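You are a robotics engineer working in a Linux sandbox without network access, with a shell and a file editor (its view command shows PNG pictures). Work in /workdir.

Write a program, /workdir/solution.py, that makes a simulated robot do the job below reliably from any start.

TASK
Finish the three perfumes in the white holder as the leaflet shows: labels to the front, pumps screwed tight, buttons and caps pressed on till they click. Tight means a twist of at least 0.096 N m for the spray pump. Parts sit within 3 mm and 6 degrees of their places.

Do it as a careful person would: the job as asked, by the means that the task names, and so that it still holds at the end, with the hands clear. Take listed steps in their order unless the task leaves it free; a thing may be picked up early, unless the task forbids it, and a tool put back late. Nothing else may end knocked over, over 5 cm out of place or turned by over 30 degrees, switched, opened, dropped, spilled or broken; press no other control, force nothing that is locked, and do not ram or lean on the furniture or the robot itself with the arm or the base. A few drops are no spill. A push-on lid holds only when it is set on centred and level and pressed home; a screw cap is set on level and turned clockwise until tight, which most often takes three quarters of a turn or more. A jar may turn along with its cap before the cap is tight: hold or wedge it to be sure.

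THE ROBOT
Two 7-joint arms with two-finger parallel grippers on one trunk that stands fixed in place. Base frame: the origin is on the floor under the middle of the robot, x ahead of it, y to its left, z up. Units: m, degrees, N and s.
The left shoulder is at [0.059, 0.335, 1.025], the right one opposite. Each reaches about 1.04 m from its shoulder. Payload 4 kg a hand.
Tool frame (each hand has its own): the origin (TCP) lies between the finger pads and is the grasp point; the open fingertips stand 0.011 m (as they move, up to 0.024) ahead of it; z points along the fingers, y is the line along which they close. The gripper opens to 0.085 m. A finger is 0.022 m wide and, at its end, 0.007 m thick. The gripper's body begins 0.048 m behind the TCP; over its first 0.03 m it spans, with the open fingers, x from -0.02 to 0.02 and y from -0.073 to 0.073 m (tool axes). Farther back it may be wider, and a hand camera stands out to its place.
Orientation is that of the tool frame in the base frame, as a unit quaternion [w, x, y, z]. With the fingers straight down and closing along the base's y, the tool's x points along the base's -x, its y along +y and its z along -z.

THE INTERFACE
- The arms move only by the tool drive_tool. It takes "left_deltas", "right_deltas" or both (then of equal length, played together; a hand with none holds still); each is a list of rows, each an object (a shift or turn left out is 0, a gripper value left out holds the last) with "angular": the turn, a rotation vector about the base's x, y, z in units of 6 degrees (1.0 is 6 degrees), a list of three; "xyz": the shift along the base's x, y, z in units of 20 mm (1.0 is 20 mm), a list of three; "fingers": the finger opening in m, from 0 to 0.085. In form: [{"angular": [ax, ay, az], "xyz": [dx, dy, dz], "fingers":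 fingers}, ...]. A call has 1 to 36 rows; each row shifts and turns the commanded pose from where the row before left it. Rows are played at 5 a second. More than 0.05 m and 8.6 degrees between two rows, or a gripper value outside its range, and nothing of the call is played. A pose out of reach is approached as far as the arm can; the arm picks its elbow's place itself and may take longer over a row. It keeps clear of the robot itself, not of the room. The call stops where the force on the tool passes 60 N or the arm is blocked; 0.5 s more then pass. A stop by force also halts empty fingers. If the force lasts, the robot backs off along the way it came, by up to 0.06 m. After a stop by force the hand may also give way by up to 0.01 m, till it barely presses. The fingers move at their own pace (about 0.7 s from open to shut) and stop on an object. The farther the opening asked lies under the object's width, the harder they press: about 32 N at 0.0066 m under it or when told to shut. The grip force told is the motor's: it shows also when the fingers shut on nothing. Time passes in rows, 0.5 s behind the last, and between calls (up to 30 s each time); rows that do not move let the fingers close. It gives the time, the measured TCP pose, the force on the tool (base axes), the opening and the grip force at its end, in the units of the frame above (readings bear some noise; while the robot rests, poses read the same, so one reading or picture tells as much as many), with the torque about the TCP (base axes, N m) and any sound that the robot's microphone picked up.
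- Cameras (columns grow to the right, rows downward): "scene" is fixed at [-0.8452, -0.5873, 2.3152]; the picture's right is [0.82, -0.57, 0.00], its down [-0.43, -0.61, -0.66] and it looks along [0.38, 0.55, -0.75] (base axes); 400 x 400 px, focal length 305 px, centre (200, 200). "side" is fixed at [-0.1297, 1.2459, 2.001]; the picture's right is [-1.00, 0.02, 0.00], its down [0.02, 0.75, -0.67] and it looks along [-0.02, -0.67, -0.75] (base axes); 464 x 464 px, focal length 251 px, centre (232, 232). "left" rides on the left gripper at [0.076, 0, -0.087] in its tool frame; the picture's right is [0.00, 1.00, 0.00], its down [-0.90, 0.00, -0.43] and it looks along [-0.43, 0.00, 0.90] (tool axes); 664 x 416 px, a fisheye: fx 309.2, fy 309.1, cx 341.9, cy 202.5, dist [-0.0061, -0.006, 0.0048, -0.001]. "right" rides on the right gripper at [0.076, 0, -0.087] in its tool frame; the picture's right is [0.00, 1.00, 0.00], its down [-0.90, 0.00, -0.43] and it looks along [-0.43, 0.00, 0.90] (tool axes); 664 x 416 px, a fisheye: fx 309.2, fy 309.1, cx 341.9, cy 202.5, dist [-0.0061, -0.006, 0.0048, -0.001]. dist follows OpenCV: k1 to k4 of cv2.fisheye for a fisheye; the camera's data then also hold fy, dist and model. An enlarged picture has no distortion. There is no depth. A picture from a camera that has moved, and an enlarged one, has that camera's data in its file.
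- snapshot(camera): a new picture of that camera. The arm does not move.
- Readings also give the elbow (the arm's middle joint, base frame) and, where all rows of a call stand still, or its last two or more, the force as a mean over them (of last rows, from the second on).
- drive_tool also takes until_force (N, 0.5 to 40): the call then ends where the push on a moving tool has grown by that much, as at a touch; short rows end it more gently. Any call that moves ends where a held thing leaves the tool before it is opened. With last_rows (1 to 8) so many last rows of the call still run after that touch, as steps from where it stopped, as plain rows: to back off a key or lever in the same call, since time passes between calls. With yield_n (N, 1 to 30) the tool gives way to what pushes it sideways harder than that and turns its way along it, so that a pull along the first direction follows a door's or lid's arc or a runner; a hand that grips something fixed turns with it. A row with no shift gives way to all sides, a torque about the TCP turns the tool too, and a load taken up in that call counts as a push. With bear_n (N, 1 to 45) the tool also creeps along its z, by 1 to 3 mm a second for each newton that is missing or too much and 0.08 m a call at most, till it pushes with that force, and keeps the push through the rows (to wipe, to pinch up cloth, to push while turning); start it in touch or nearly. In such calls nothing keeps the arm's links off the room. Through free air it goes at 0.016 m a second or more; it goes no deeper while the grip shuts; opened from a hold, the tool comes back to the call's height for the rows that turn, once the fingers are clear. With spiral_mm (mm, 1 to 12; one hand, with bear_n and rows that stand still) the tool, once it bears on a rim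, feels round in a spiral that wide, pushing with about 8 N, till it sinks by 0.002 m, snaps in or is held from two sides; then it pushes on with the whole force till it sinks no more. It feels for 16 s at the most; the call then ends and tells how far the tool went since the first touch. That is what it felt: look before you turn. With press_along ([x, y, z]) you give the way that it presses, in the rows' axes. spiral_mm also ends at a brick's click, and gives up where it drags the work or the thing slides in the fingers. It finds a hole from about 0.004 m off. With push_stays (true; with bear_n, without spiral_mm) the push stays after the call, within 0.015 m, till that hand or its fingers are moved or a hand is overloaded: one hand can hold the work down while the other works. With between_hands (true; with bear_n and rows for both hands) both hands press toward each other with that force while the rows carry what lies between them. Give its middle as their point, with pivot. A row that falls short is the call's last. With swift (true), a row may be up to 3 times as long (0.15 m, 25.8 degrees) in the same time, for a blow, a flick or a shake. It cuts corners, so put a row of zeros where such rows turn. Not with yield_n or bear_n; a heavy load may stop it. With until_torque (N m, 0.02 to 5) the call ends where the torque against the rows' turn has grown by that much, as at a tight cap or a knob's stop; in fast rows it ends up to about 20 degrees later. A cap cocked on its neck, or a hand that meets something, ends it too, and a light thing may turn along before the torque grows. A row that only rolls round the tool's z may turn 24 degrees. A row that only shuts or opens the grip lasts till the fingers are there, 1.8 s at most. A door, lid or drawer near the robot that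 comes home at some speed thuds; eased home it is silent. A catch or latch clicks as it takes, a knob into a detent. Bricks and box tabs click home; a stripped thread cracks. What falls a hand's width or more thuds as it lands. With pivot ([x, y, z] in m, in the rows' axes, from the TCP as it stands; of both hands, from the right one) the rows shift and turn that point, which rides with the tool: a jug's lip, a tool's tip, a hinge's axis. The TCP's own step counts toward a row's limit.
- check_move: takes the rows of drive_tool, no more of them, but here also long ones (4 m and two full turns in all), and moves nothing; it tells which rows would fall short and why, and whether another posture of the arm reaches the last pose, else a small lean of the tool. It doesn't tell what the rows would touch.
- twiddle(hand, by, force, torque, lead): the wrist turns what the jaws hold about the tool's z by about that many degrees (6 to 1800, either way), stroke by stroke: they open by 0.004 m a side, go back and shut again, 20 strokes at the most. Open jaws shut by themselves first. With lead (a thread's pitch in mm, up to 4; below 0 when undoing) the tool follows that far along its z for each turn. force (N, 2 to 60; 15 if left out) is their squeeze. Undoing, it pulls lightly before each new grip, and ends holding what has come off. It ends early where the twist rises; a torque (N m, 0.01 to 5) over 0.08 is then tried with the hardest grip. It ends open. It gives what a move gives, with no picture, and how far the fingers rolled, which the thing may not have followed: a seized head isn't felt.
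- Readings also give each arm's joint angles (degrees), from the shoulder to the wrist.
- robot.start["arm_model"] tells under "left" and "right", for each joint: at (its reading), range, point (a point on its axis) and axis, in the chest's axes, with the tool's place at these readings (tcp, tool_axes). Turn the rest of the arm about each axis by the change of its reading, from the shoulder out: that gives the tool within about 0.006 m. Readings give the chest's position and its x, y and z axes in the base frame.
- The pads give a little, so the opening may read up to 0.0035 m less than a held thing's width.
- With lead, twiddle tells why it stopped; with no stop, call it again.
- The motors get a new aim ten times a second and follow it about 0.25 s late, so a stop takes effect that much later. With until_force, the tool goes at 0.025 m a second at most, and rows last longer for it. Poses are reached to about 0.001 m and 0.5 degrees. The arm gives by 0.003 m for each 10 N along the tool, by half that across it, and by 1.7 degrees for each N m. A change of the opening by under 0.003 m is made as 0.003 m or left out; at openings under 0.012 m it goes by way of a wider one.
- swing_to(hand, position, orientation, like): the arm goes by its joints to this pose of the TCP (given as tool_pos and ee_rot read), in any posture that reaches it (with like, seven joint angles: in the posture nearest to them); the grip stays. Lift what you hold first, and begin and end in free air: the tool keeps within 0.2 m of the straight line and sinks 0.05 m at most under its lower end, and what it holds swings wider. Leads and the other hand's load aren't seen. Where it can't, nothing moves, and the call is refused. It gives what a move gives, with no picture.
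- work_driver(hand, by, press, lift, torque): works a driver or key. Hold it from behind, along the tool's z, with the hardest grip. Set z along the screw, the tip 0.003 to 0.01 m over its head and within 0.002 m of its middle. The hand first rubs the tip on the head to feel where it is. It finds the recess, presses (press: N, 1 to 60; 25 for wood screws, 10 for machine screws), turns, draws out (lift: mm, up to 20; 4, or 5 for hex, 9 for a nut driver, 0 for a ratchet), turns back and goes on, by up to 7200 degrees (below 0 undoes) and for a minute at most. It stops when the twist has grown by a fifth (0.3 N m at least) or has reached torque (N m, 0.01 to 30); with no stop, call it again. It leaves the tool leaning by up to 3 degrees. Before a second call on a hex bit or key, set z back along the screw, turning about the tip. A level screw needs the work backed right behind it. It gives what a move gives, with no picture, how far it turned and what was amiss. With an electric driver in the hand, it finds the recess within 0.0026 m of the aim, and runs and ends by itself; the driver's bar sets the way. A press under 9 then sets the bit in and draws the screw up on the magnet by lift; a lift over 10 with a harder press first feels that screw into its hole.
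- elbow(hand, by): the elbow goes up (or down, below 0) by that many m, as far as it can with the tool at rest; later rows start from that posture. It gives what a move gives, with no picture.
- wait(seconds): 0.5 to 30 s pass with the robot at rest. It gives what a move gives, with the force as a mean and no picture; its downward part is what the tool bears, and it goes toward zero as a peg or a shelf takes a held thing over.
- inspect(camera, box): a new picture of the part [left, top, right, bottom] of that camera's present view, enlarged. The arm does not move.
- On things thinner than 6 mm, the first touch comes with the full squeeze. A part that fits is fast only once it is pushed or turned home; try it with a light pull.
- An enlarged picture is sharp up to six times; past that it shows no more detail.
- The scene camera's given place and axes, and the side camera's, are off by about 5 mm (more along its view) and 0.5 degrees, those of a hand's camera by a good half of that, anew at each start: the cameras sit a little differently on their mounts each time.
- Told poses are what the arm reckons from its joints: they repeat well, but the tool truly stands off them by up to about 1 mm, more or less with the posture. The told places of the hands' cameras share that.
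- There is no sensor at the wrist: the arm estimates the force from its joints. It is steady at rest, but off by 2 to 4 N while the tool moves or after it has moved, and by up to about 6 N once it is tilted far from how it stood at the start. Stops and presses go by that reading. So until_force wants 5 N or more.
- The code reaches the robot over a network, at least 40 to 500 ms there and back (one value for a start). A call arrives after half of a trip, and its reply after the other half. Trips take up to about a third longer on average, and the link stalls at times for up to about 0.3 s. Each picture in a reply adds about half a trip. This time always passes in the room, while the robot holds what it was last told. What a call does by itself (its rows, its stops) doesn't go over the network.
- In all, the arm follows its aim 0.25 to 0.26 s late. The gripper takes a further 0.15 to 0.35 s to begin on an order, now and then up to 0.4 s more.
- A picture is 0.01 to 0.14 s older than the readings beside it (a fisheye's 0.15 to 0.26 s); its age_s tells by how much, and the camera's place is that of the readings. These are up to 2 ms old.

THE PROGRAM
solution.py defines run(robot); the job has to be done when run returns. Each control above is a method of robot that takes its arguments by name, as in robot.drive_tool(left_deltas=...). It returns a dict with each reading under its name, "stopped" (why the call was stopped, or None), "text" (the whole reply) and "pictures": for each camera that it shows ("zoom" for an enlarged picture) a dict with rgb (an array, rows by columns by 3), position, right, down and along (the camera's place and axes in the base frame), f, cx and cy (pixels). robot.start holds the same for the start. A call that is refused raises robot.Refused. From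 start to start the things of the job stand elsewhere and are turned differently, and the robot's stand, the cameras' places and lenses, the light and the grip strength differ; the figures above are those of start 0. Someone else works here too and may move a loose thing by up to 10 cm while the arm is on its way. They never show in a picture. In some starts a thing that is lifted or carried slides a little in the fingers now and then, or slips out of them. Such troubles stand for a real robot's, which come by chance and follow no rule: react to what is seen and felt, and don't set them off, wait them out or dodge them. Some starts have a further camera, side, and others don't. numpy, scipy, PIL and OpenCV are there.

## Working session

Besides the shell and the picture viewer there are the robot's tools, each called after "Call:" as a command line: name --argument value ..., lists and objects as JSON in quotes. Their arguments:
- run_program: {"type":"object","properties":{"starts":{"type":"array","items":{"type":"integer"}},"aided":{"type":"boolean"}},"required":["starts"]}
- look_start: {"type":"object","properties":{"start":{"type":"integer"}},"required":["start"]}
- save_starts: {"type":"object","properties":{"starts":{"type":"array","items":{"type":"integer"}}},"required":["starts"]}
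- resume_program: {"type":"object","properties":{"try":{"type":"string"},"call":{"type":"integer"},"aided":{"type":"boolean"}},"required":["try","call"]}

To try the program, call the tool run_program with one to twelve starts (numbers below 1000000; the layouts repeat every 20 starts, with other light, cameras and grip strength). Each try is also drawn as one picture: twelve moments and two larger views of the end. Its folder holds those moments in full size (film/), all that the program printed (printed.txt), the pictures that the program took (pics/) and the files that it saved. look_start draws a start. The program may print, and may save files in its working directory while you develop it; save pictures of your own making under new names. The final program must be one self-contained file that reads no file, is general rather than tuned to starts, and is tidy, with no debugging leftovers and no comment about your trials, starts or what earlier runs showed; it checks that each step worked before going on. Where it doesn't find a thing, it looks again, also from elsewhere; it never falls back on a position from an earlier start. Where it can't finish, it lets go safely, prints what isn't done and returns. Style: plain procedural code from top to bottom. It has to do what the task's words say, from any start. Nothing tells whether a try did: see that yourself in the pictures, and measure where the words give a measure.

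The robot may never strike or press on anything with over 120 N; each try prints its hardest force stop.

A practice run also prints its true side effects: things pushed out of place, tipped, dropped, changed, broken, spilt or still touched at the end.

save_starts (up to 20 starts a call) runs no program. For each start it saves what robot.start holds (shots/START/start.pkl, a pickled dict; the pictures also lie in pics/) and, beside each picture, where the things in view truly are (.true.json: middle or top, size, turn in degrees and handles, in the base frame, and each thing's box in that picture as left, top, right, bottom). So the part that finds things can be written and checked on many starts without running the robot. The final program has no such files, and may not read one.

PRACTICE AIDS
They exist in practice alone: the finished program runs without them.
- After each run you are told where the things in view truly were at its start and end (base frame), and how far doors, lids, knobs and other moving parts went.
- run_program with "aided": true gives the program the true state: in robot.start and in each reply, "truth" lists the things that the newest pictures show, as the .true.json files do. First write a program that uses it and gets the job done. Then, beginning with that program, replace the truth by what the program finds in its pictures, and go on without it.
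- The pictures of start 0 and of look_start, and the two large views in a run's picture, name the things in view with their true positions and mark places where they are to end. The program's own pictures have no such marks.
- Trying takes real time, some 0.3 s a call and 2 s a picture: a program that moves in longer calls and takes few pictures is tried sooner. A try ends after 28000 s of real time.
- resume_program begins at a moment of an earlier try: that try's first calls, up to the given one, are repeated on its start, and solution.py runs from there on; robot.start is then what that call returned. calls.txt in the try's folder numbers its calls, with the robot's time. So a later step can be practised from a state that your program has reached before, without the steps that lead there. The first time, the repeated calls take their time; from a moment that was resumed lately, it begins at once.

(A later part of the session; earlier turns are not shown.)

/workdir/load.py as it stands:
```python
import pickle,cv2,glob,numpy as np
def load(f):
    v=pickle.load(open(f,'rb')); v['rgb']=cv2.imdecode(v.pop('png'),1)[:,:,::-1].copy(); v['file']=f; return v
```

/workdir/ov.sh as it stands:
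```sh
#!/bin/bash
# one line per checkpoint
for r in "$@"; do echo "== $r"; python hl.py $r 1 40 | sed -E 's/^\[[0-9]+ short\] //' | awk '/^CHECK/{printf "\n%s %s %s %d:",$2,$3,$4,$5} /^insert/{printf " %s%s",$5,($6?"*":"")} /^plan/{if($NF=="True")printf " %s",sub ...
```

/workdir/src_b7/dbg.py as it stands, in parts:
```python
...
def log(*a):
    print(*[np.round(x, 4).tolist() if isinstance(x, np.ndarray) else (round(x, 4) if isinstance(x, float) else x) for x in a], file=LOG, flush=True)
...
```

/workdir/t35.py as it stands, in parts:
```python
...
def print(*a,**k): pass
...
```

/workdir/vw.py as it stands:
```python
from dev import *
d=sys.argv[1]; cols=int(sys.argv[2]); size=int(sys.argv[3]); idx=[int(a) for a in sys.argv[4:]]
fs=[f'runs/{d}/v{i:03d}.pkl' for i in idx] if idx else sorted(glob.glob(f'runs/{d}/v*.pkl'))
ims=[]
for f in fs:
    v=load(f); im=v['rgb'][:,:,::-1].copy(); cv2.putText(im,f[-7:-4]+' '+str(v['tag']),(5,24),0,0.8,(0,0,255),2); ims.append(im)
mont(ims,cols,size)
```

```bash
cd /workdir && ./ov.sh 033_start74 033_start70 033_start77; cat hl.py
```

```text
== 033_start74

1 purple bottle 43: lT 2.1
2 green bottle 115: lT 2.5
3 pink bottle 163: lF
4 pink bottle 203: lT 2.1
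5 purple pump 252: lT 1.4
6 green pump 390: rT 3.4
7 pink pump 540: rF
8 pink pump 613: lT 3.0
9 purple button 747: lT 0.1*
10 green button 791: lT -0.9*
11 pink button 854: lT T:   it is no longer there
12 pink button 881: lT 0.4*
13 purple cap 967: rT 0.8*
14 green cap 1025: rF
15 pink cap 1082: rT 1.1*
16 green cap 1137: rT 39.2 39.3 39.4 39.3 39.4 39.3 T:   it does not go into its place
17 green cap 1272:
18 green cap 1312:
19 green cap 1348:
20 green cap 1373:
21 green cap 1405:
22 green cap 1430:
== 033_start70

1 purple bottle 44: lT 1.1
2 green bottle 116: lT 1.3
3 pink bottle 166: lT 2.2
4 purple pump 221: rT 3.1
5 green pump 361: T:   no hand can take it where it is
6 pink pump 713: rT 2.3
7 green pump 856: lF T:   it is no longer there
8 green pump 973: T:   no hand can take it where it is
9 green pump 1334: T:   no hand can take it where it is
10 green pump 1353: rT 3.5
11 purple button 1604: rT 0.5*
12 green button 1659: rT -1.0*
13 pink button 1704: rT 0.2*
14 purple cap 1762: rF
15 green cap 1811: rT 0.7*
16 pink cap 1867: rT 0.7*
17 purple cap 1933: rT 0.4*
== 033_start77

1 purple bottle 40: lT 1.5
2 green bottle 110: lT 1.5
3 pink bottle 160: lT 1.6
4 purple pump 211: rT 3.8
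5 green pump 355: rT 3.1
6 pink pump 490: lT 2.5
7 purple button 626: lF
8 green button 664: lT -0.4*
9 pink button 708: lT -0.5*
10 purple button 763: lT T:   a move was stopped: stopped in row 10 left hand: the held thing left the tool; the commanded pose is now the measured one
11 purple button 802: lT T:   it has slid too far in the fingers
12 purple button 913: lT -0.6*
13 purple cap 969: lF
14 green cap 1027: rT 0.5*
15 pink cap 1079: rF
16 purple cap 1126: rT -0.2*
17 pink cap 1179: rT 0.3*
# high-level log: hl.py RUN cp_from cp_to [m]   (m: with moves)
import sys,re
run=sys.argv[1]; a,b=int(sys.argv[2]),int(sys.argv[3]); moves=len(sys.argv)>4
cp=0; z=''; nchk=0
for l in open(f'/workdir/runs/{run}/log.txt'):
    if l.startswith('CHECKPOINT'): cp=int(l.split()[1])
    if not a<=cp<=b: continue
    l=re.sub(r"np.float64|[][,'()]",'',l); l=re.sub(r' +',' ',l).strip()
    if l.startswith('zoom'): z=l.split()[1]; continue
    if l.startswith(('check ','refused')): nchk+=1; continue
    if l[:2] in('l ','r '):
        l=l.replace('; the commanded pose is now the measured one','').replace('stopped in ','')
        if not moves and not re.search('row |heard|torque',l): continue
        l=re.sub(r' err .*? F',' F',l); l=re.sub(r' M .*? w ',' w ',l)
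    if l.startswith('examine'): l=re.sub(r'\{.*','',l)
    if l.startswith(('sight','examine','in hand')): l='#'+z+' '+l
    if nchk: l=f'[{nchk} short] '+l; nchk=0
    print(l[:190])
```

View /workdir/runs/033_start74/film.png

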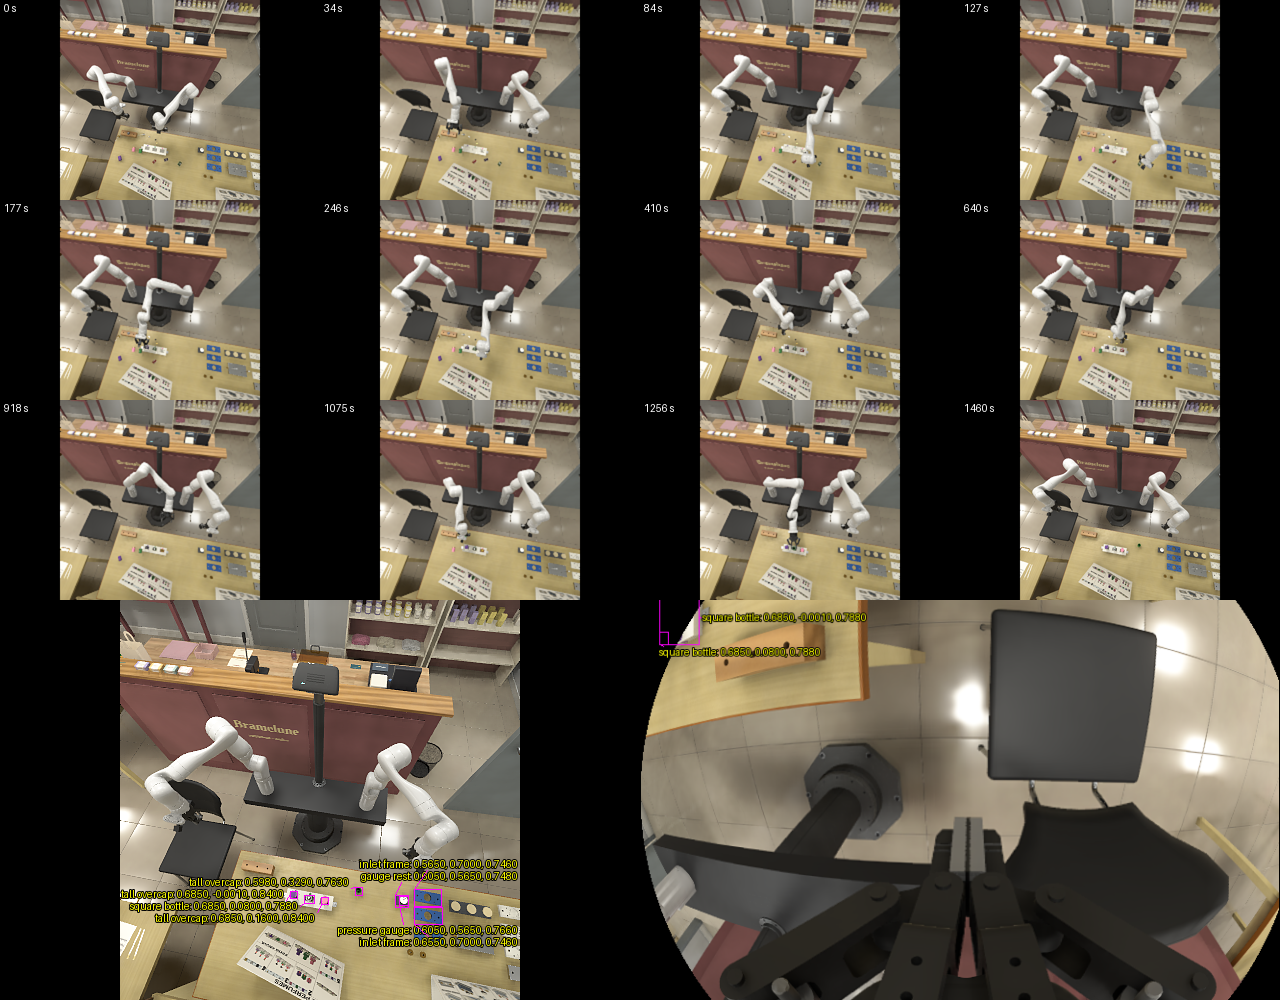

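```bash
cd /workdir && python hl.py 033_start74 14 22 | cut -c1-170
```

```text
CHECKPOINT 14 green cap 1025.1 cpu 111
#100 examine green cap 0.7007 -0.0707 0.756 0.9879 0.1552 0.0 0.6908 
plan green cap 5.7047 right False 0.046 0.057 99.0 24.0 -0.0 0.0 0.0 -0.0 17.0 0.0 23.0 True
#101 sight green cap 0.6995 -0.0704 0.7561 -1.3 0.2 0.1 0.7562 125
#102 sight green cap 0.6993 -0.0709 0.7563 -0.2 -0.4 0.2 0.7713 129
#103 in hand green cap -0.0 0.1 0.0 0.1 0.0 -0.2 0.74 first 0.74 100 6 2 7 54 99 93 44 10 -24 -6 6
CHECKPOINT 15 pink cap 1082.5 cpu 124
#104 examine pink cap 0.6989 -0.1439 0.7561 0.9973 0.0736 0.0 0.7449 
plan pink cap 1.3629 right True 0.032 0.043 4.0 0.0 -0.0 3.0 90.0 -0.0 -9.0 0.0 20.0 True
#105 sight pink cap 0.6981 -0.1434 0.7562 -0.8 0.5 0.0 0.713 164
#106 sight pink cap 0.6976 -0.1431 0.7561 -0.4 0.4 -0.0 0.6996 158
#107 in hand pink cap -0.0 0.0 -0.1 -0.0 0.5 -0.0 0.73 first 0.73 147 13 30 32 142 148 38 71 55 54 48 36
#108 sight pink button 0.6852 0.16 0.8373 0.0 -0.5 -0.8 0.7673 146
miss -0.7 0.1 39.5
r 1133.0 0.6749 0.1595 0.8379 3.1 90.0 0.0 F 4.2 0.9 3.2 w 0.0317 J 90 119 104 74 -47 18 -73 ; row 19 right hand: the force on the tool changed by as much as was asked; t
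insert cap -0.4 0.1 1.1 snap
#109 sight pink cap 0.6847 0.16 0.8172 -0.5 0.1 0.2 0.7484 165
CHECKPOINT 16 green cap 1137.0 cpu 128
#110 examine green cap 0.5485 -0.0728 0.756 -0.0003 1.0 -0.0 0.4318 
plan green cap 0.6901 right True 0.032 0.043 90.0 -20.0 -0.0 13.0 70.0 0.0 -12.0 0.0 38.0 True
#111 sight green cap 0.5481 -0.0733 0.7559 -0.5 -0.5 -0.1 0.5879 119
#112 sight green cap 0.5481 -0.0734 0.756 0.0 -0.1 0.1 0.5635 111
#113 in hand green cap -0.5 -0.1 -0.5 0.3 0.3 0.1 0.57 first 0.57 112 21 42 49 83 112 54 29 21 9 13 29
#114 sight green button 0.6847 0.0794 0.8374 0.2 -0.1 -0.7 0.7313 173
miss -0.8 -0.9 39.8
r 1190.2 0.6747 0.0775 0.8936 13.1 70.2 -0.5 F 2.7 0.9 2.3 w 0.032 J 76 63 49 101 -22 -26 -32 ; row 4 right hand: the force on the tool changed by as much as was asked; t
insert cap 0.0 0.4 39.2
#115 in hand green cap 0.0 0.0 -0.1 -0.0 0.1 -0.0 0.57 first 0.57 111 23 44 45 82 111 58 46 28 11 -1 18
#116 sight green button 0.6849 0.0794 0.8374 0.3 0.0 -0.7 0.7302 175
miss 0.3 -0.7 39.9
r 1202.8 0.675 0.0767 0.8937 13.0 69.9 -0.0 F 2.6 2.4 2.0 w 0.0317 J 75 62 48 101 -22 -27 -31 ; row 4 right hand: the force on the tool changed by as much as was asked; t
insert cap 0.0 -0.4 39.3
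#117 in hand green cap -0.0 0.0 -0.0 -0.0 -0.0 -0.0 0.58 first 0.58 112 21 42 34 69 112 49 32 27 10 1 32
#118 sight green button 0.6849 0.0794 0.8373 0.0 -0.0 -0.8 0.7336 176
miss 0.6 1.0 39.8
r 1215.1 0.6774 0.0783 0.8937 13.2 69.7 -0.1 F 2.7 1.6 2.6 w 0.0317 J 74 62 48 101 -22 -26 -30 ; row 4 right hand: the force on the tool changed by as much as was asked; 
insert cap 0.5 0.8 39.4
#119 in hand green cap 0.0 0.0 0.0 -0.1 0.0 -0.0 0.58 first 0.58 113 22 43 35 72 113 58 45 28 4 -1 31
#120 sight green button 0.6851 0.0794 0.8374 0.2 0.0 -0.7 0.7318 175
miss -0.3 -0.2 39.4
r 1227.6 0.6739 0.0763 0.8937 13.0 69.9 -0.2 F 2.7 1.7 0.6 w 0.0317 J 74 62 47 102 -23 -27 -30 ; row 4 right hand: the force on the tool changed by as much as was asked; 
insert cap 0.6 -0.3 39.3
#121 in hand green cap 0.0 -0.0 0.0 -0.0 -0.0 -0.0 0.58 first 0.58 112 20 41 44 66 112 60 38 24 6 4 30
#122 sight green button 0.685 0.0795 0.8374 -0.1 0.1 -0.7 0.745 172
miss -0.3 -0.3 39.6
r 1240.2 0.6751 0.0787 0.8937 13.2 69.8 0.2 F 3.0 1.6 1.3 w 0.0317 J 74 61 47 101 -23 -27 -29 ; row 4 right hand: the force on the tool changed by as much as was asked; t
insert cap 0.5 -0.4 39.4
#123 in hand green cap 0.0 0.0 0.0 0.0 0.0 0.0 0.58 first 0.58 112 22 45 35 75 112 59 49 24 6 3 17
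#124 sight green button 0.6849 0.0796 0.8374 -0.1 0.1 -0.7 0.7399 170
miss -0.1 -0.1 39.6
r 1252.6 0.6755 0.0752 0.8937 12.9 69.8 0.2 F 2.5 1.7 3.0 w 0.0317 J 73 61 46 102 -23 -27 -28 ; row 4 right hand: the force on the tool changed by as much as was asked; t
insert cap 0.0 -0.1 39.3
TROUBLE green cap it does not go into its place
#125 in hand green cap -0.0 0.1 0.2 -0.1 0.0 -0.1 0.56 first 0.56 102 39 53 47 49 101 71 50 38 0 7 9
CHECKPOINT 17 green cap 1272.1 cpu 140
#126 examine green cap 0.5599 0.1749 0.7859 0.0 0.0 -1.0 0.6084 
push green cap left 0.0 32.0 0.0 0.5171 0.1749 0.7689 0.03 0.0 0.0
CHECKPOINT 18 green cap 1312.0 cpu 146
#127 examine green cap 0.5893 0.1734 0.7859 0.0 0.0 -1.0 0.6653 
push green cap right 75.0 15.0 0.0 0.5799 0.1383 0.7687 0.0078 0.029 0.0
CHECKPOINT 19 green cap 1348.4 cpu 152
#128 examine green cap 0.5989 0.2046 0.786 0.0 -0.0 -1.0 0.6522 
push green cap right 90.0 15.0 -15.0 0.5927 0.1684 0.7699 0.0 0.03 0.0
CHECKPOINT 20 green cap 1373.5 cpu 158
#129 examine green cap 0.5996 0.2373 0.786 0.0 0.0 -1.0 0.6577 
push green cap left -90.0 -15.0 0.0 0.5996 0.2011 0.7688 0.0 0.03 0.0
CHECKPOINT 21 green cap 1405.2 cpu 164
#130 examine green cap 0.5964 0.2688 0.7859 0.0 0.0 -1.0 0.6571 
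push green cap left -90.0 -32.0 0.0 0.5964 0.2259 0.7689 0.0 0.03 0.0
CHECKPOINT 22 green cap 1430.0 cpu 169
#131 examine green cap 0.5969 0.2996 0.7859 0.0 0.0 -1.0 0.6647 
push green cap left -0.0 -0.0 15.0 0.5969 0.2634 0.7678 0.0 0.03 0.0
```

```bash
cd /workdir && cat rp.py; cat devlib.py; python vw.py 033_start74 3 480 100 103 110 111 113 126
```

```text
# replay sight / held fits of a run and draw them: rp.py RUN cols size idx...
from dev import *
import dev
d=sys.argv[1]; ims=[]
for i in map(int,sys.argv[4:]):
    v=replay(f'runs/{d}/v{i:03d}.pkl'); t=v['tag']; print(i,end=' ')
    if t[0]=='held':
        try: dev.look_in_hand(v['hand'])
        except Trouble as e: print(e)
        k=t[1][1]; ims.append(crop(v,[(SHAPES[k],v['tool']@S['held'][1])],0.03+2*SHAPES[k]['radius']))
    elif t[0]=='sight':
        T,c=dev.sight(v['hand'],t[1],t[2],*t[3:]); k=t[1][1]; w=among(v,others(t[1]))
        if S['held']: w['covers'].append((SHAPES[S['held'][0][1]],v['tool']@S['held'][1]))
        ims.append(crop(w,[(form_of(k,T),T)],0.03+2*form_of(k,T)['radius']))
    else:
        T0=S['things'].get(t,pose(v['centre'])); w=among(v,others(t)); T,c=close_fit(w,t[1],T0); log(t,T[:3,3],T[:3,2],c)
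        ims.append(crop(w,[(form_of(t[1],T),T)],0.03+2*SHAPES[t[1]]['radius']))
mont(ims,int(sys.argv[2]),int(sys.argv[3]))
import numpy as np, cv2, pickle
from scipy.spatial.transform import Rotation as Rot

def quat2R(q): return Rot.from_quat([q[1],q[2],q[3],q[0]])
DOWN=quat2R([0,0,1,0])
S={}
def move(hand,p,R,fingers=None,**kw):
    robot=S['robot'];st=S['st']
    p0=np.array(st[hand+'_tool_pos']);R0=quat2R(st[hand+'_ee_rot'])
    d=np.array(p)-p0; rv=np.degrees((R*R0.inv()).as_rotvec())
    n=int(max(1,np.ceil(np.linalg.norm(d)/0.04),np.ceil(np.linalg.norm(rv)/8)))
    row={'xyz':list(d/n/0.02),'angular':list(rv/n/6)}
    if fingers is not None: row['fingers']=fingers
    r=robot.drive_tool(**{hand+'_deltas':[row]*n},**kw)
    S['st']=r
    print(hand,r['t'],r['stopped'],np.round(np.array(r[hand+'_tool_pos'])-p,4),np.round(np.degrees((quat2R(r[hand+'_ee_rot'])*R.inv()).as_rotvec()),2),r[hand+'_joint angles'],r[hand+'_contact_force'],r[hand+'_width'])
    return r
def project(pic,P):
    d=np.array(P)-pic['position']
    x,y,z=d@pic['right'],d@pic['down'],d@pic['along']
    if pic.get('model')=='fisheye':
        r=np.hypot(x,y); th=np.arctan2(r,z); k=pic['dist']
        td=th*(1+k[0]*th**2+k[1]*th**4+k[2]*th**6+k[3]*th**8)
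        s=td/np.maximum(r,1e-9)
        return np.stack([pic['f']*x*s+pic['cx'],pic['fy']*y*s+pic['cy']],-1)
    return np.stack([pic['f']*x/z+pic['cx'],pic['f']*y/z+pic['cy']],-1)
def camnow(hand):
    st=S['st'];p=np.array(st[hand+'_tool_pos']);R=quat2R(st[hand+'_ee_rot'])
    s0=S['robot'].start; c=dict(s0['pictures'][hand]);R0=quat2R(s0[hand+'_ee_rot']);D=R*R0.inv()
    c['position']=p+D.apply(c['position']-np.array(s0[hand+'_tool_pos']))
    for k in ('right','down','along'): c[k]=D.apply(np.array(c[k]))
    return c
def zoomat(hand,P,size,name):
    c=camnow(hand);u=project(c,P);h=size/2/np.linalg.norm(np.array(P)-c['position'])*c['f']
    box=[int(max(0,u[0]-h)),int(max(0,u[1]-h)),int(min(664,u[0]+h)),int(min(416,u[1]+h))]
    r=S['robot'].inspect(camera=hand,box=box)
    z=r['pictures']['zoom']

    cv2.imwrite(name+'.png',z['rgb'][:,:,::-1])
    pickle.dump(z,open(name+'.pkl','wb'))
    return r
```

View /workdir/view/a.png

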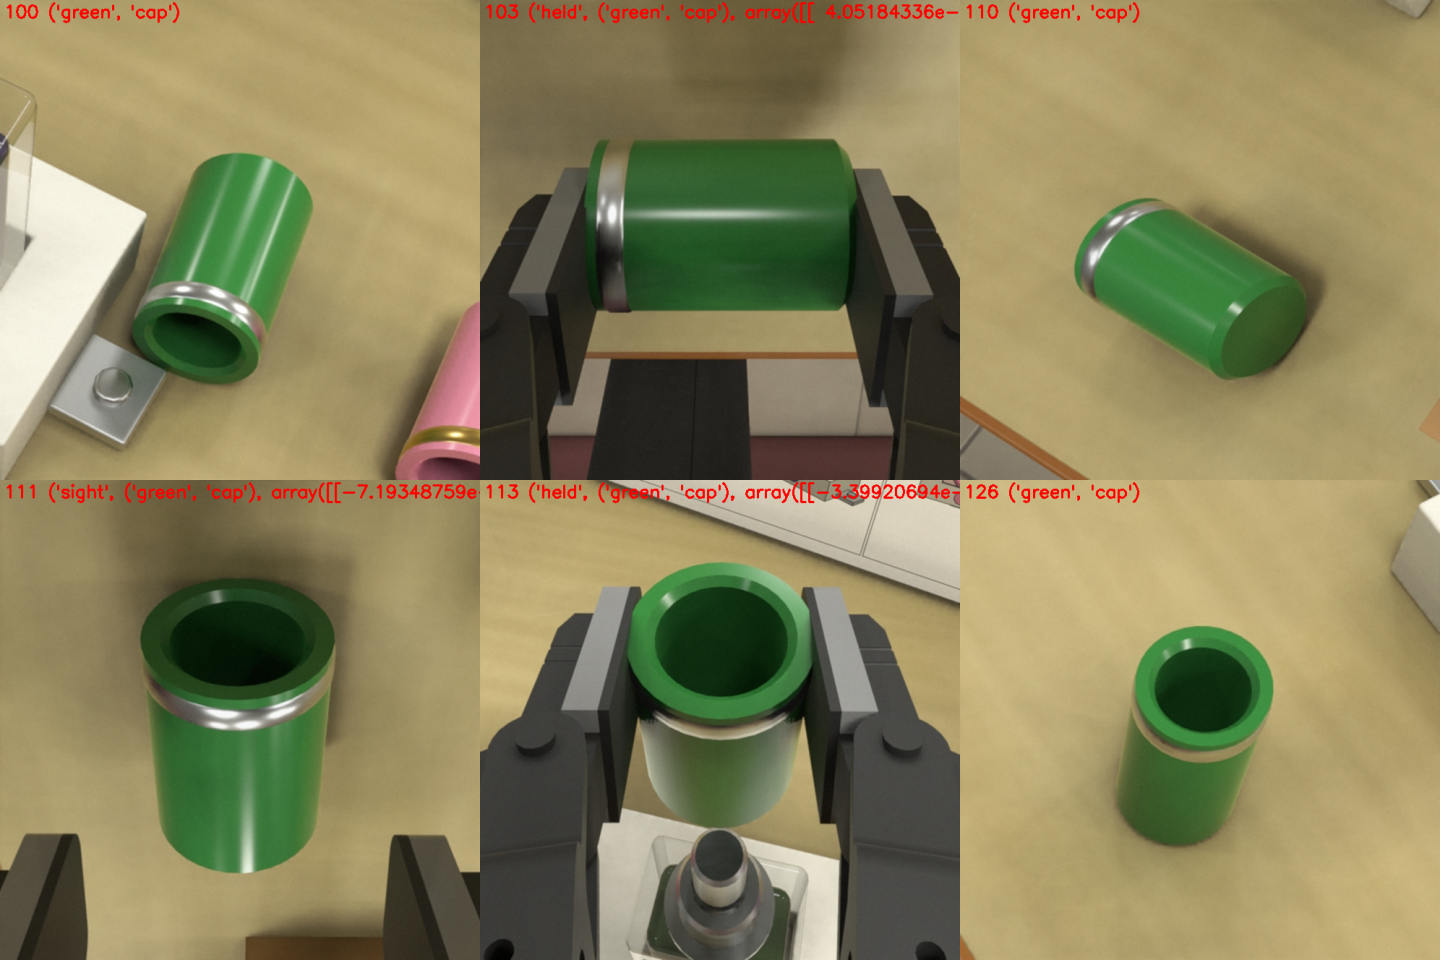

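```bash
cd /workdir && cat dev.py p2.sh p3.sh; cat t13.py; nproc; python hl.py 033_start70 5 10 | cut -c1-170
```

```text
import sys,glob,os
for f in sorted(glob.glob('/workdir/src/[a-m]_*.py')): exec(compile(open(f).read(),f,'exec'),globals())
from load import load
from mont import mont
import pickle
def prep(v,fix=None,covers=True):
    v=dict(v,maps={},covers=[(shape(boxes=jaws(v['width'])+[PALM]),v['tool'])] if covers else [])
    if fix is not None: v['T']=v['T']@fix
    return v
def draw(v,items,scale=1,gamma=1.0):
    im=cv2.resize((255*(v['rgb'][:,:,::-1]/255)**gamma).astype(np.uint8),None,fx=scale,fy=scale,interpolation=cv2.INTER_CUBIC)
    for it in items:
        form,T=it[:2]; col=it[2] if len(it)>2 else (0,0,255)
        _,px,_=outline(v,form,T,0.001 if pixel_size(v,T[:3,3])<0.0004*scale else 0.002)
        for u,w in (px+0.5)*scale-0.5: cv2.circle(im,(int(round(u*8)),int(round(w*8))),7,col,-1,cv2.LINE_AA,3)
    return im
def log(*a): print(*[np.round(x, 4).tolist() if isinstance(x, np.ndarray) else (round(x, 4) if isinstance(x, float) else x) for x in a])
def crop(v,items,size,scale=2):
    form,T=items[0][:2]; im=draw(v,items,scale); p=place(T,form['centre']); c=project(v,p)*scale; h=int(size/2/pixel_size(v,p)*scale)
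    im=im[max(0,int(c[1])-h):int(c[1])+h,max(0,int(c[0])-h):int(c[0])+h].copy()
    cv2.putText(im,v.get('file','')[-7:-4],(5,24),0,0.8,(0,0,255),2); return im
def camera_pose(p): return pose(p['position'], np.column_stack([p[k] for k in ('right', 'down', 'along')]))
def orth(T): return pose(T[:3,3],Rotation.from_matrix(T[:3,:3]).as_matrix())
_mounts={}
def rigid(v):
    """old runs: give the view the camera pose that the present code would use"""
    if v.get('rigid'): return v
    run=os.path.dirname(v['file'])
    if run not in _mounts:
        keep=S.get('mount'); S['mount']={}
        for f in sorted(glob.glob(run+'/v*.pkl'))[:12]:
            if pickle.load(open(f,'rb'))['tag']=='finger':
                w=load(f); w['T']=camera_pose(w); calibrate(w['hand'],prep(w))
        _mounts[run]=S['mount']; S['mount']=keep
    return dict(v,T=v['tool']@_mounts[run][v['hand']])
def replay(f):
    """make zoom/tool give the saved view"""
    global zoom,tool
    v=prep(rigid(load(f))); S.update(v['world'])
    zoom=lambda *a: v
    tool=lambda hand: v['tool']
    return v
(OMP_NUM_THREADS=1 python $1 0 1 2 3 4 5 6 7 8 9 > /tmp/a.txt 2>&1 &  OMP_NUM_THREADS=1 python $1 10 11 12 13 14 15 16 17 18 19 > /tmp/b.txt 2>&1; wait); cat /tmp/a.txt /tmp/b.txt
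f=$1; shift; A=(); B=(); n=0; for i in "$@"; do if ((n++%2)); then A+=($i); else B+=($i); fi; done
(OMP_NUM_THREADS=1 python $f "${A[@]}" > /tmp/a.txt 2>&1 &  OMP_NUM_THREADS=1 python $f "${B[@]}" > /tmp/b.txt 2>&1; wait); cat /tmp/a.txt /tmp/b.txt | sort -n
from data import *
import time
S.update(shoulder={'left':np.array([0.059,0.335,1.025]),'right':np.array([0.059,-0.335,1.025])},out=set(HANDS))
for s in [int(a) for a in sys.argv[1:]]:
    S.update(pickle.load(open(f'/tmp/world{s}.pkl','rb'))); S['fitted']={HOLDER}; out=[]; t=time.time()
    for kind in STEPS:
        for c in ('purple','green','pink'):
            key=(c,kind); P=direct_plans(key,S['things'][key])
            if not P or P[0][0]>3.3:
                t1=time.time(); R=relay_plans(key,S['things'][key])
                out.append('%s %s %s R:%s %.0fs'%(*key,'%.1f'%P[0][0] if P else 'NONE','%.1f %s w%.0f'%(R[0][0],R[0][1][0],R[0][2]['span']*1000) if R else 'NONE',time.time()-t1))
            S['things'][key]=seat(key); S['fitted'].add(key)
    print(s,'%.0fs'%(time.time()-t),' | '.join(out),flush=True)
2
CHECKPOINT 5 green pump 361.8 cpu 37
#39 examine green pump 0.5359 -0.2739 0.7548 -0.9207 -0.2993 -0.2504 0.6105 
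#46 examine green pump 0.5365 -0.2736 0.7548 -0.9175 -0.3092 -0.2504 0.5618 
#47 examine green pump 0.5355 -0.274 0.7548 -0.918 -0.3077 -0.2504 0.6092 
#48 examine green pump 0.8298 0.507 0.7548 0.8697 0.4254 -0.2504 0.1622 
#49 examine green pump 0.8313 0.5655 0.7548 0.6855 0.6837 -0.2504 0.1571 
#50 examine green pump 0.5623 -0.3078 0.8001 0.0 0.0 1.0 0.0555 
#57 examine green pump 0.5359 -0.274 0.7548 -0.9174 -0.3093 -0.2504 0.5852 
#58 examine green pump 0.536 -0.2742 0.7548 -0.9177 -0.3084 -0.2504 0.5999 
#59 examine green pump 0.8321 0.5043 0.7548 0.4563 0.8539 -0.2504 0.1517 
#60 examine green pump 0.5189 -0.4064 0.7548 0.9534 0.1686 -0.2504 0.0875 
#61 examine green pump 0.8315 0.5652 0.7548 0.6741 0.6949 -0.2504 0.1642 
#68 examine green pump 0.5359 -0.2738 0.7548 -0.9173 -0.3095 -0.2504 0.5862 
#69 examine green pump 0.5361 -0.2738 0.7548 -0.9181 -0.3072 -0.2504 0.5748 
#70 examine green pump 0.6368 -0.427 0.7548 0.6996 -0.6693 -0.2504 0.3624 
#71 examine green pump 0.8305 0.5054 0.7548 0.628 0.7369 -0.2504 0.147 
#72 examine green pump 0.8318 0.564 0.7548 0.385 0.8883 -0.2504 0.1364 
probe green pump 0.6846 -0.1003 0.74 0.6671 -0.022 0.7547 -1.0 0.02 0.06 0.2948
probe green pump 0.6848 -0.0203 0.74 0.6672 0.0579 0.7517 -1.0 0.0 0.04 0.3705
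TROUBLE green pump no hand can take it where it is
CHECKPOINT 6 pink pump 713.0 cpu 147
#79 examine pink pump 0.5833 -0.419 0.8001 0.0 0.0 1.0 0.6921 
plan pink pump 1.3695 right True 0.0222 0.033 -12.0 20.0 -0.0 30.0 20.0 -0.0 -3.0 0.0 31.0 True
#80 sight pink pump 0.5828 -0.4192 0.8 -0.6 -0.2 -0.1 0.7384 128
#81 sight pink pump 0.5828 -0.4194 0.7999 0.0 -0.3 -0.1 0.7505 131
#82 in hand pink pump -0.1 -0.2 1.0 1.2 -1.4 -0.4 0.69 first 0.69 95 8 30 54 52 99 101 64 42 32 33 36
#83 sight pink bottle 0.6842 0.059 0.7481 -1.1 -0.2 0.2 0.6152 69
miss 0.0 -0.1 69.0
insert pump -0.4 0.1 2.3
#84 sight pink pump 0.6845 0.0588 0.8182 0.3 -0.2 -1.1 0.8041 177
#85 sight pink pump 0.685 0.0596 0.8186 0.5 0.8 -0.8 0.8023 185
#86 sight pink pump 0.6847 0.0596 0.8187 -0.3 0.0 0.1 0.8112 178
l 851.7 0.6846 0.0599 0.8414 -33.5 -0.7 -0.1 F 0.8 0.4 -1.9 w 0.0328 J 25 63 6 38 -6 79 12 ; the twist at the wrist rose to the torque asked for {fingers rolled: 704.0 st
#87 sight pink pump 0.6847 0.0598 0.8147 0.5 0.8 -1.1 0.7956 182
CHECKPOINT 7 green pump 856.2 cpu 154
#88 examine green pump 0.6681 0.0614 0.7517 -0.9988 -0.0239 0.0432 0.3446 
#89 examine green pump 0.661 0.053 0.7517 -0.1963 0.9796 0.0432 0.2898 
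#90 examine green pump 0.6632 0.0549 0.7517 -0.143 0.9888 0.0432 0.352 
probe green pump 0.6592 0.0579 0.74 0.6536 -0.0119 0.7972 0.99 -0.01 -0.14 0.3731
plan green pump 5.7836 left False 0.003 0.014 -0.0 2.0 -0.0 -45.0 -4.0 -0.0 -18.0 0.0 -31.0 True
#100 sight green pump 0.6578 -0.0142 0.7972 4.2 -2.4 -0.0 0.2183 -28
TROUBLE green pump it is no longer there
CHECKPOINT 8 green pump 973.7 cpu 192
probe green pump 0.6615 -0.0119 0.74 0.6658 0.0578 0.7518 -0.99 0.0 0.16 0.355
#110 examine green pump 0.5358 -0.2737 0.7548 -0.9176 -0.3088 -0.2504 0.5974 
#111 examine green pump 0.5358 -0.2737 0.7548 -0.9176 -0.3089 -0.2504 0.5898 
#112 examine green pump 0.829 0.5073 0.7548 0.843 0.476 -0.2504 0.1592 
#113 examine green pump 0.8312 0.5648 0.7548 0.6838 0.6853 -0.2504 0.1646 
[2 short] #114 examine green pump 0.5621 -0.3069 0.8001 0.0 0.0 1.0 0.0522 
#121 examine green pump 0.5362 -0.2736 0.7548 -0.917 -0.3105 -0.2504 0.5882 
#122 examine green pump 0.5362 -0.2737 0.7548 -0.9182 -0.307 -0.2504 0.5776 
#123 examine green pump 0.829 0.5091 0.7548 0.9681 0.0033 -0.2504 0.141 
#124 examine green pump 0.5196 -0.4071 0.7548 0.9532 0.1694 -0.2504 0.0989 
#125 examine green pump 0.5625 -0.3018 0.8001 0.0 0.0 1.0 0.057 
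#132 examine green pump 0.5357 -0.2741 0.7548 -0.917 -0.3104 -0.2504 0.5812 
#133 examine green pump 0.5354 -0.274 0.7548 -0.9205 -0.3 -0.2504 0.603 
#134 examine green pump 0.8286 0.5089 0.7548 0.9681 0.0048 -0.2504 0.1492 
[1 short] #135 examine green pump 0.5342 -0.2119 0.7548 0.9538 0.1662 -0.2504 0.0744 
#136 examine green pump 0.8328 0.5645 0.7548 0.4333 0.8657 -0.2504 0.1456 
probe green pump 0.6846 -0.1003 0.74 0.6842 -0.0425 0.7529 -0.0 0.98 0.18 0.3699
#140 examine green pump 0.6803 -0.0439 0.7529 -0.0455 0.9821 0.1829 0.4721 
TROUBLE green pump no hand can take it where it is
CHECKPOINT 9 green pump 1334.2 cpu 304
#141 examine green pump 0.6811 -0.0442 0.7529 -0.0456 0.9821 0.1829 0.4747 
TROUBLE green pump no hand can take it where it is
CHECKPOINT 10 green pump 1353.3 cpu 318
#142 examine green pump 0.6892 -0.0342 0.7529 -0.1628 -0.9696 0.1829 0.004 
probe green pump 0.6841 -0.0346 0.74 0.647 -0.1006 0.7527 1.0 -0.0 -0.03 0.3149
#152 examine green pump 0.5353 -0.2742 0.7548 -0.9187 -0.3056 -0.2504 0.5982 
plan green pump 3.9594 right True 0.0222 0.033 -162.0 -15.0 -0.0 -0.0 90.0 0.0 -18.0 0.0 16.0 True
#153 sight green pump 0.5364 -0.2738 0.7547 1.2 0.4 -0.1 0.6068 127
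#154 sight green pump 0.5366 -0.2739 0.7545 0.1 -0.1 -0.2 0.6294 136
#155 in hand green pump -1.2 0.2 0.5 -1.3 0.5 -1.5 0.62 first 0.34 13 3 -3 22 37 82 83 48 35 5 18 -14
#156 sight green bottle 0.6846 -0.0214 0.7478 -0.5 -0.9 -0.0 0.6662 62
miss -0.5 0.9 68.4
insert pump -0.2 0.0 3.5
#157 sight green pump 0.6842 -0.0212 0.8188 -0.4 0.2 -0.5 0.7308 151
#158 sight green pump 0.6829 -0.0209 0.8185 -1.3 0.3 -0.8 0.6878 143
#159 sight green pump 0.6831 -0.0212 0.8187 0.1 -0.3 0.2 0.7559 159
r 1601.0 0.6837 -0.0209 0.844 22.4 0.1 0.4 F -1.5 1.4 -0.2 w 0.0339 J 25 65 -1 32 0 82 -3 ; the twist at the wrist rose to the torque asked for {fingers rolled: 723.0 str
#160 sight green pump 0.6839 -0.0205 0.8149 -0.7 0.9 -0.9 0.6975 147
```

```bash
cd /workdir && grep -n "^examine.*green', 'pump" runs/033_start70/log.txt | grep "0.53[0-9]*, -0.27" | sed -E 's/np.float64//g' | cut -c1-230; python vw.py 033_start70 3 480 39 46 47 152 79 20; cat load.py; cat t47.py t45.py
```

```text
239:examine ('green', 'pump') [0.5359, -0.2739, 0.7548] [-0.9207, -0.2993, -0.2504] 0.6105 {'pink': (0.0), 'green': (0.3641518737672584), 'purple': (0.4331854043392505)}
265:examine ('green', 'pump') [0.5365, -0.2736, 0.7548] [-0.9175, -0.3092, -0.2504] 0.5618 {'pink': (0.0), 'green': (0.3838533927686974), 'purple': (0.41233283803863297)}
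270:examine ('green', 'pump') [0.5355, -0.274, 0.7548] [-0.918, -0.3077, -0.2504] 0.6092 {'pink': (0.0), 'green': (0.3734138228409511), 'purple': (0.4218307256375508)}
315:examine ('green', 'pump') [0.5359, -0.274, 0.7548] [-0.9174, -0.3093, -0.2504] 0.5852 {'pink': (0.0), 'green': (0.3847478474784748), 'purple': (0.4102091020910209)}
320:examine ('green', 'pump') [0.536, -0.2742, 0.7548] [-0.9177, -0.3084, -0.2504] 0.5999 {'pink': (0.0), 'green': (0.37458846482136327), 'purple': (0.41409584197049143)}
364:examine ('green', 'pump') [0.5359, -0.2738, 0.7548] [-0.9173, -0.3095, -0.2504] 0.5862 {'pink': (0.0), 'green': (0.38240987176385194), 'purple': (0.4113234938301476)}
369:examine ('green', 'pump') [0.5361, -0.2738, 0.7548] [-0.9181, -0.3072, -0.2504] 0.5748 {'pink': (0.0), 'green': (0.382744714652328), 'purple': (0.4159843578149823)}
593:examine ('green', 'pump') [0.5358, -0.2737, 0.7548] [-0.9176, -0.3088, -0.2504] 0.5974 {'pink': (0.0), 'green': (0.35315893385982233), 'purple': (0.428923988153998)}
598:examine ('green', 'pump') [0.5358, -0.2737, 0.7548] [-0.9176, -0.3089, -0.2504] 0.5898 {'pink': (0.0), 'green': (0.3592496606195236), 'purple': (0.4229297790941627)}
644:examine ('green', 'pump') [0.5362, -0.2736, 0.7548] [-0.917, -0.3105, -0.2504] 0.5882 {'pink': (0.0), 'green': (0.3558070866141732), 'purple': (0.43061023622047245)}
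649:examine ('green', 'pump') [0.5362, -0.2737, 0.7548] [-0.9182, -0.307, -0.2504] 0.5776 {'pink': (0.0), 'green': (0.3671259842519685), 'purple': (0.4286417322834646)}
694:examine ('green', 'pump') [0.5357, -0.2741, 0.7548] [-0.917, -0.3104, -0.2504] 0.5812 {'pink': (0.0), 'green': (0.36843400172222907), 'purple': (0.42256120063968505)}
699:examine ('green', 'pump') [0.5354, -0.274, 0.7548] [-0.9205, -0.3, -0.2504] 0.603 {'pink': (0.0), 'green': (0.3660106899902818), 'purple': (0.4175170068027211)}
800:examine ('green', 'pump') [0.5353, -0.2742, 0.7548] [-0.9187, -0.3056, -0.2504] 0.5982 {'pink': (0.0), 'green': (0.40623853211009175), 'purple': (0.38776758409785933)}
import pickle,cv2,glob,numpy as np
def load(f):
    v=pickle.load(open(f,'rb')); v['rgb']=cv2.imdecode(v.pop('png'),1)[:,:,::-1].copy(); v['file']=f; return v
exec(open("/workdir/dev.py").read())
import time
P=pickle.load(open('/tmp/probes.pkl','rb'))
def one(i):
    o=P[i]; vs=[load(f"{o['d']}/v{n:03d}.pkl") for n in o['z']]; S.update(vs[0]['world']); S['clutter']=np.zeros(ground().shape[:2],np.uint16)
    key=o['key']; views=[among(prep(v),others(key)) for v in vs]; t=time.time()
    c,T=free_fit(views,key,o['point']); tr=o['truth'][0] if o['truth'] else None
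    cen=None if T is None else place(T,SHAPES[key[1]]['centre'])
    print(i,*key,'%ds'%(time.time()-t),'clear %.2f'%c,'NEG' if tr is None else 'd=%.0f tilt %d'%(1000*np.linalg.norm((tr['centre']-o['point'])[:2]),tr['tilt']),
          '' if T is None else ('tilt %d'%np.degrees(np.arccos(T[2,2])),(1000*(cen-tr['centre'])).round().tolist() if tr else cen.round(3).tolist(),T[:3,0].round(1).tolist()),flush=True)
    return views,T
if __name__=='__main__':
    for i in map(int,sys.argv[1:]): one(i)
# index of probes: run, first view number, key, point, truth near
exec(open("/workdir/dev.py").read())
NAME={'bottle':'square bottle','pump':'spray pump','button':'spray button','cap':'tall overcap'}
out=[]
for d in sorted(glob.glob('runs/032_*')+glob.glob('runs/033_*')):
    zs=[]
    for l in open(d+'/log.txt'):
        if l.startswith('  zoom'): zs.append(int(l.split()[1]))
        if l.startswith('probe'):
            vs=[pickle.load(open(f'{d}/v{n:03d}.pkl','rb')) for n in zs[-3:]]
            _,key,point=vs[0]['tag']; th=vs[0]['world']['things']
            near={}
            for v in vs:
                for t in v['truth'] or []:
                    c=np.array(t['centre'])
                    if t['name']==NAME[key[1]] and np.linalg.norm((c-point)[:2])<0.1 and all(np.linalg.norm((c-middle(k[1],T))[:2])>0.017 for k,T in th.items() if k[1]==key[1] and k!=key): near[tuple(c.round(3))]=t
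            out.append(dict(d=d,z=zs[-3:],key=key,point=point,truth=list(near.values())[:1]))
pickle.dump(out,open('/tmp/probes.pkl','wb'))
print([o for o in out if o['truth']][0]['truth'])
seen=set()
for i,o in enumerate(out):
    for t in o['truth']:
        k=(o['d'],tuple(np.round(t['centre'],2)))
        if k not in seen: print(i,o['d'][-4:],o['z'][0],*o['key'],'d=%.0f'%(1000*np.linalg.norm((t['centre']-o['point'])[:2])),np.round(t['centre'],3),t.get('tilt'))
        seen.add(k)
print(len(out),sum(bool(o['truth']) for o in out))
```

View /workdir/view/a.png

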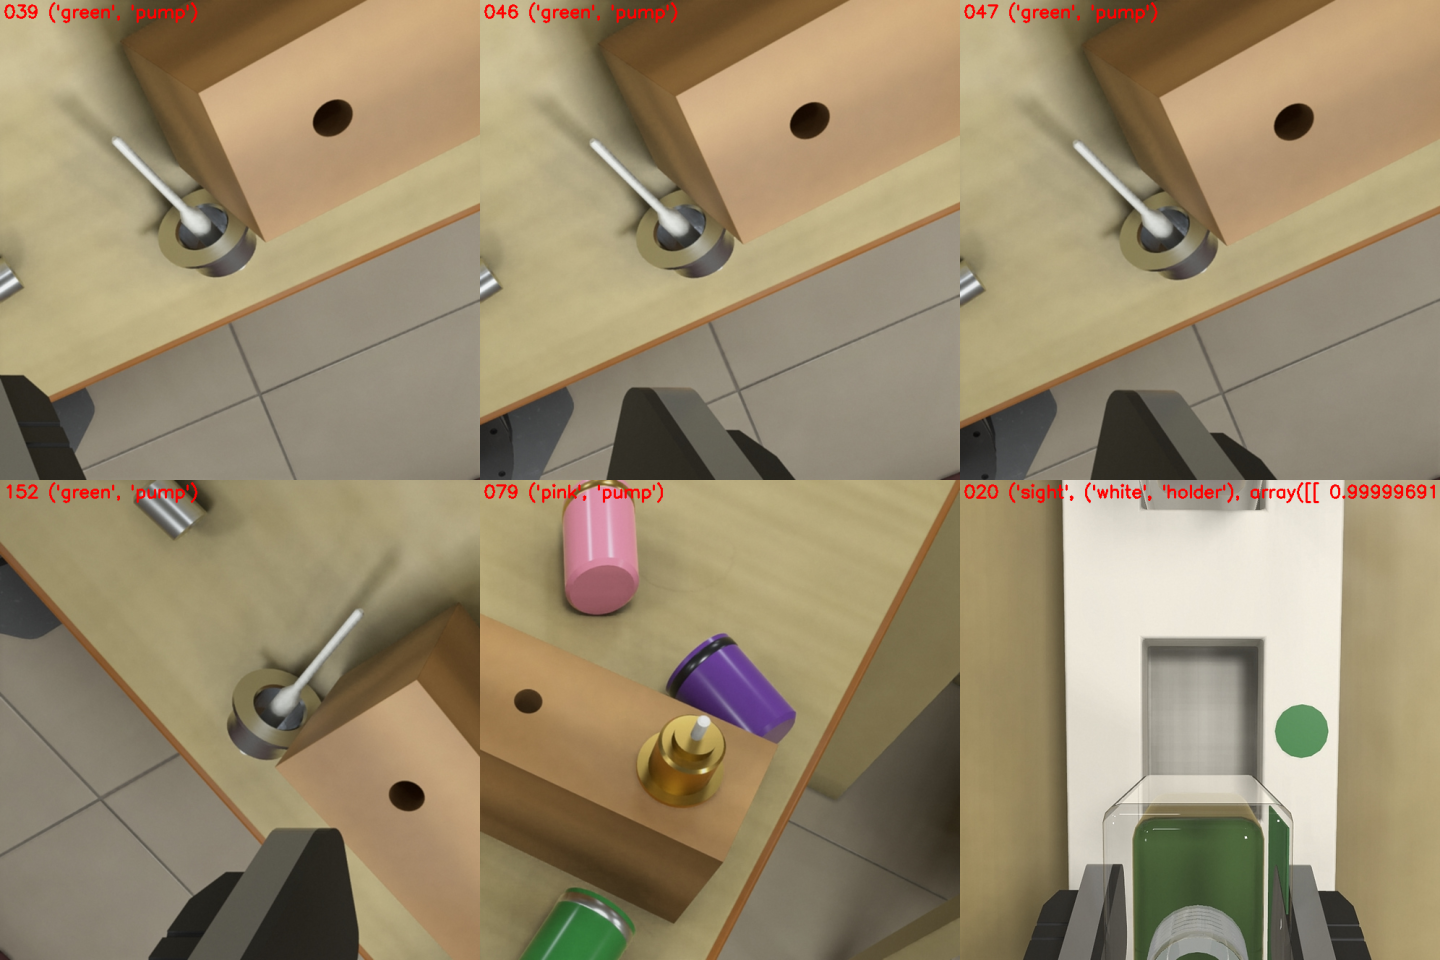

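```bash
cd /workdir && cat > t53.py <<'EOF'
import re,glob,numpy as np,collections
D=collections.defaultdict(list)
for f in sorted(glob.glob('runs/0*/log.txt')):
    run=f.split('/')[1]
    if int(run[:3])<22: continue
    z=0
    for l in open(f):
        if l.startswith('  zoom'): z=int(l.split()[1])
        if l.startswith('examine'):
            l=l.replace('np.float64','')
            m=re.match(r"examine \('(\w+)', '(\w+)'\) (\[.*?\]) (\[.*?\]) ([\d.]+) (\{.*\})",l)
            if not m: continue
            c,k,p,a,cl,sh=m.groups(); sh=eval(sh)
            if float(cl)>0.42 and k in('pump','button'): D[c,k].append((run,z,float(cl),sh['pink'],sh['green'],sh['purple']))
for key,L in sorted(D.items()):
    A=np.array([x[2:] for x in L]); print(key,len(L))
    for n,name in enumerate(('clear','gold','silver','black')): print('   ',name,np.percentile(A[:,n],[0,2,10,50,90,98,100]).round(2))
    d=A[:,2]-A[:,3]
    if key[0]=='green': print('   lowest',[(L[i][0],L[i][1],A[i,1:].round(2).tolist()) for i in np.argsort(d)[:20] if L[i][0]!='033_start70'][:7])
    if key[0]=='purple': print('   highest',[(L[i][0],L[i][1],A[i,1:].round(2).tolist()) for i in np.argsort(-d)[:7]])
EOF
python t53.py
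```

```text
('green', 'button') 89
    clear [0.43 0.45 0.49 0.58 0.64 0.68 0.7 ]
    gold [0.   0.   0.   0.   0.   0.   0.02]
    silver [0.03 0.22 0.36 0.57 0.7  0.79 0.84]
    black [0.   0.   0.   0.02 0.11 0.17 0.21]
   lowest [('027_start41', 81, [0.0, 0.03, 0.0]), ('027_start41', 82, [0.0, 0.07, 0.0]), ('026_start46', 62, [0.0, 0.27, 0.0]), ('031_start1002', 121, [0.0, 0.41, 0.13]), ('030_start62', 79, [0.0, 0.45, 0.16]), ('033_start71', 77, [0.0, 0.3, 0.0]), ('030_start65', 73, [0.0, 0.32, 0.0])]
('green', 'pump') 148
    clear [0.43 0.47 0.49 0.55 0.61 0.65 0.68]
    gold [0. 0. 0. 0. 0. 0. 0.]
    silver [0.07 0.18 0.38 0.59 0.76 0.82 0.83]
    black [0.   0.   0.02 0.17 0.41 0.56 0.57]
   lowest [('032_start2000', 225, [0.0, 0.07, 0.57]), ('032_start2000', 275, [0.0, 0.08, 0.57]), ('032_start2000', 160, [0.0, 0.07, 0.56]), ('031_start1000', 67, [0.0, 0.18, 0.56]), ('033_start71', 40, [0.0, 0.35, 0.22]), ('025_start31', 36, [0.0, 0.37, 0.23])]
('pink', 'button') 81
    clear [0.46 0.66 0.7  0.76 0.8  0.82 0.82]
    gold [0.   0.29 0.37 0.48 0.64 0.67 0.69]
    silver [0.   0.   0.   0.03 0.1  0.15 0.25]
    black [0.   0.   0.   0.   0.   0.   0.75]
('pink', 'pump') 151
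    clear [0.5  0.52 0.56 0.63 0.7  0.72 0.74]
    gold [0.   0.   0.19 0.37 0.53 0.7  0.73]
    silver [0.   0.   0.02 0.06 0.18 0.75 0.78]
    black [0.   0.   0.   0.   0.04 0.05 0.25]
('purple', 'button') 108
    clear [0.42 0.43 0.46 0.74 0.79 0.8  0.81]
    gold [0. 0. 0. 0. 0. 0. 0.]
    silver [0.   0.   0.02 0.12 0.58 0.85 0.91]
    black [0.   0.01 0.39 0.68 0.73 0.77 0.84]
   highest [('031_start1012', 104, [0.0, 0.91, 0.05]), ('031_start1003', 200, [0.0, 0.85, 0.0]), ('031_start1003', 199, [0.0, 0.87, 0.15]), ('031_start1003', 221, [0.0, 0.47, 0.0]), ('031_start1003', 186, [0.0, 0.47, 0.0]), ('031_start1012', 167, [0.0, 0.8, 0.44]), ('031_start1003', 225, [0.0, 0.72, 0.39])]
('purple', 'pump') 114
    clear [0.48 0.53 0.56 0.63 0.69 0.7  0.71]
    gold [0. 0. 0. 0. 0. 0. 0.]
    silver [0.01 0.01 0.07 0.11 0.3  0.58 0.66]
    black [0.14 0.18 0.45 0.55 0.59 0.83 0.84]
   highest [('031_start1016', 30, [0.0, 0.66, 0.14]), ('031_start1016', 15, [0.0, 0.65, 0.14]), ('033_start76', 15, [0.0, 0.62, 0.16]), ('026_start40', 15, [0.0, 0.47, 0.23]), ('031_start1006', 82, [0.0, 0.44, 0.24]), ('025_start27', 31, [0.0, 0.31, 0.39]), ('025_start25', 31, [0.0, 0.34, 0.47])]
```

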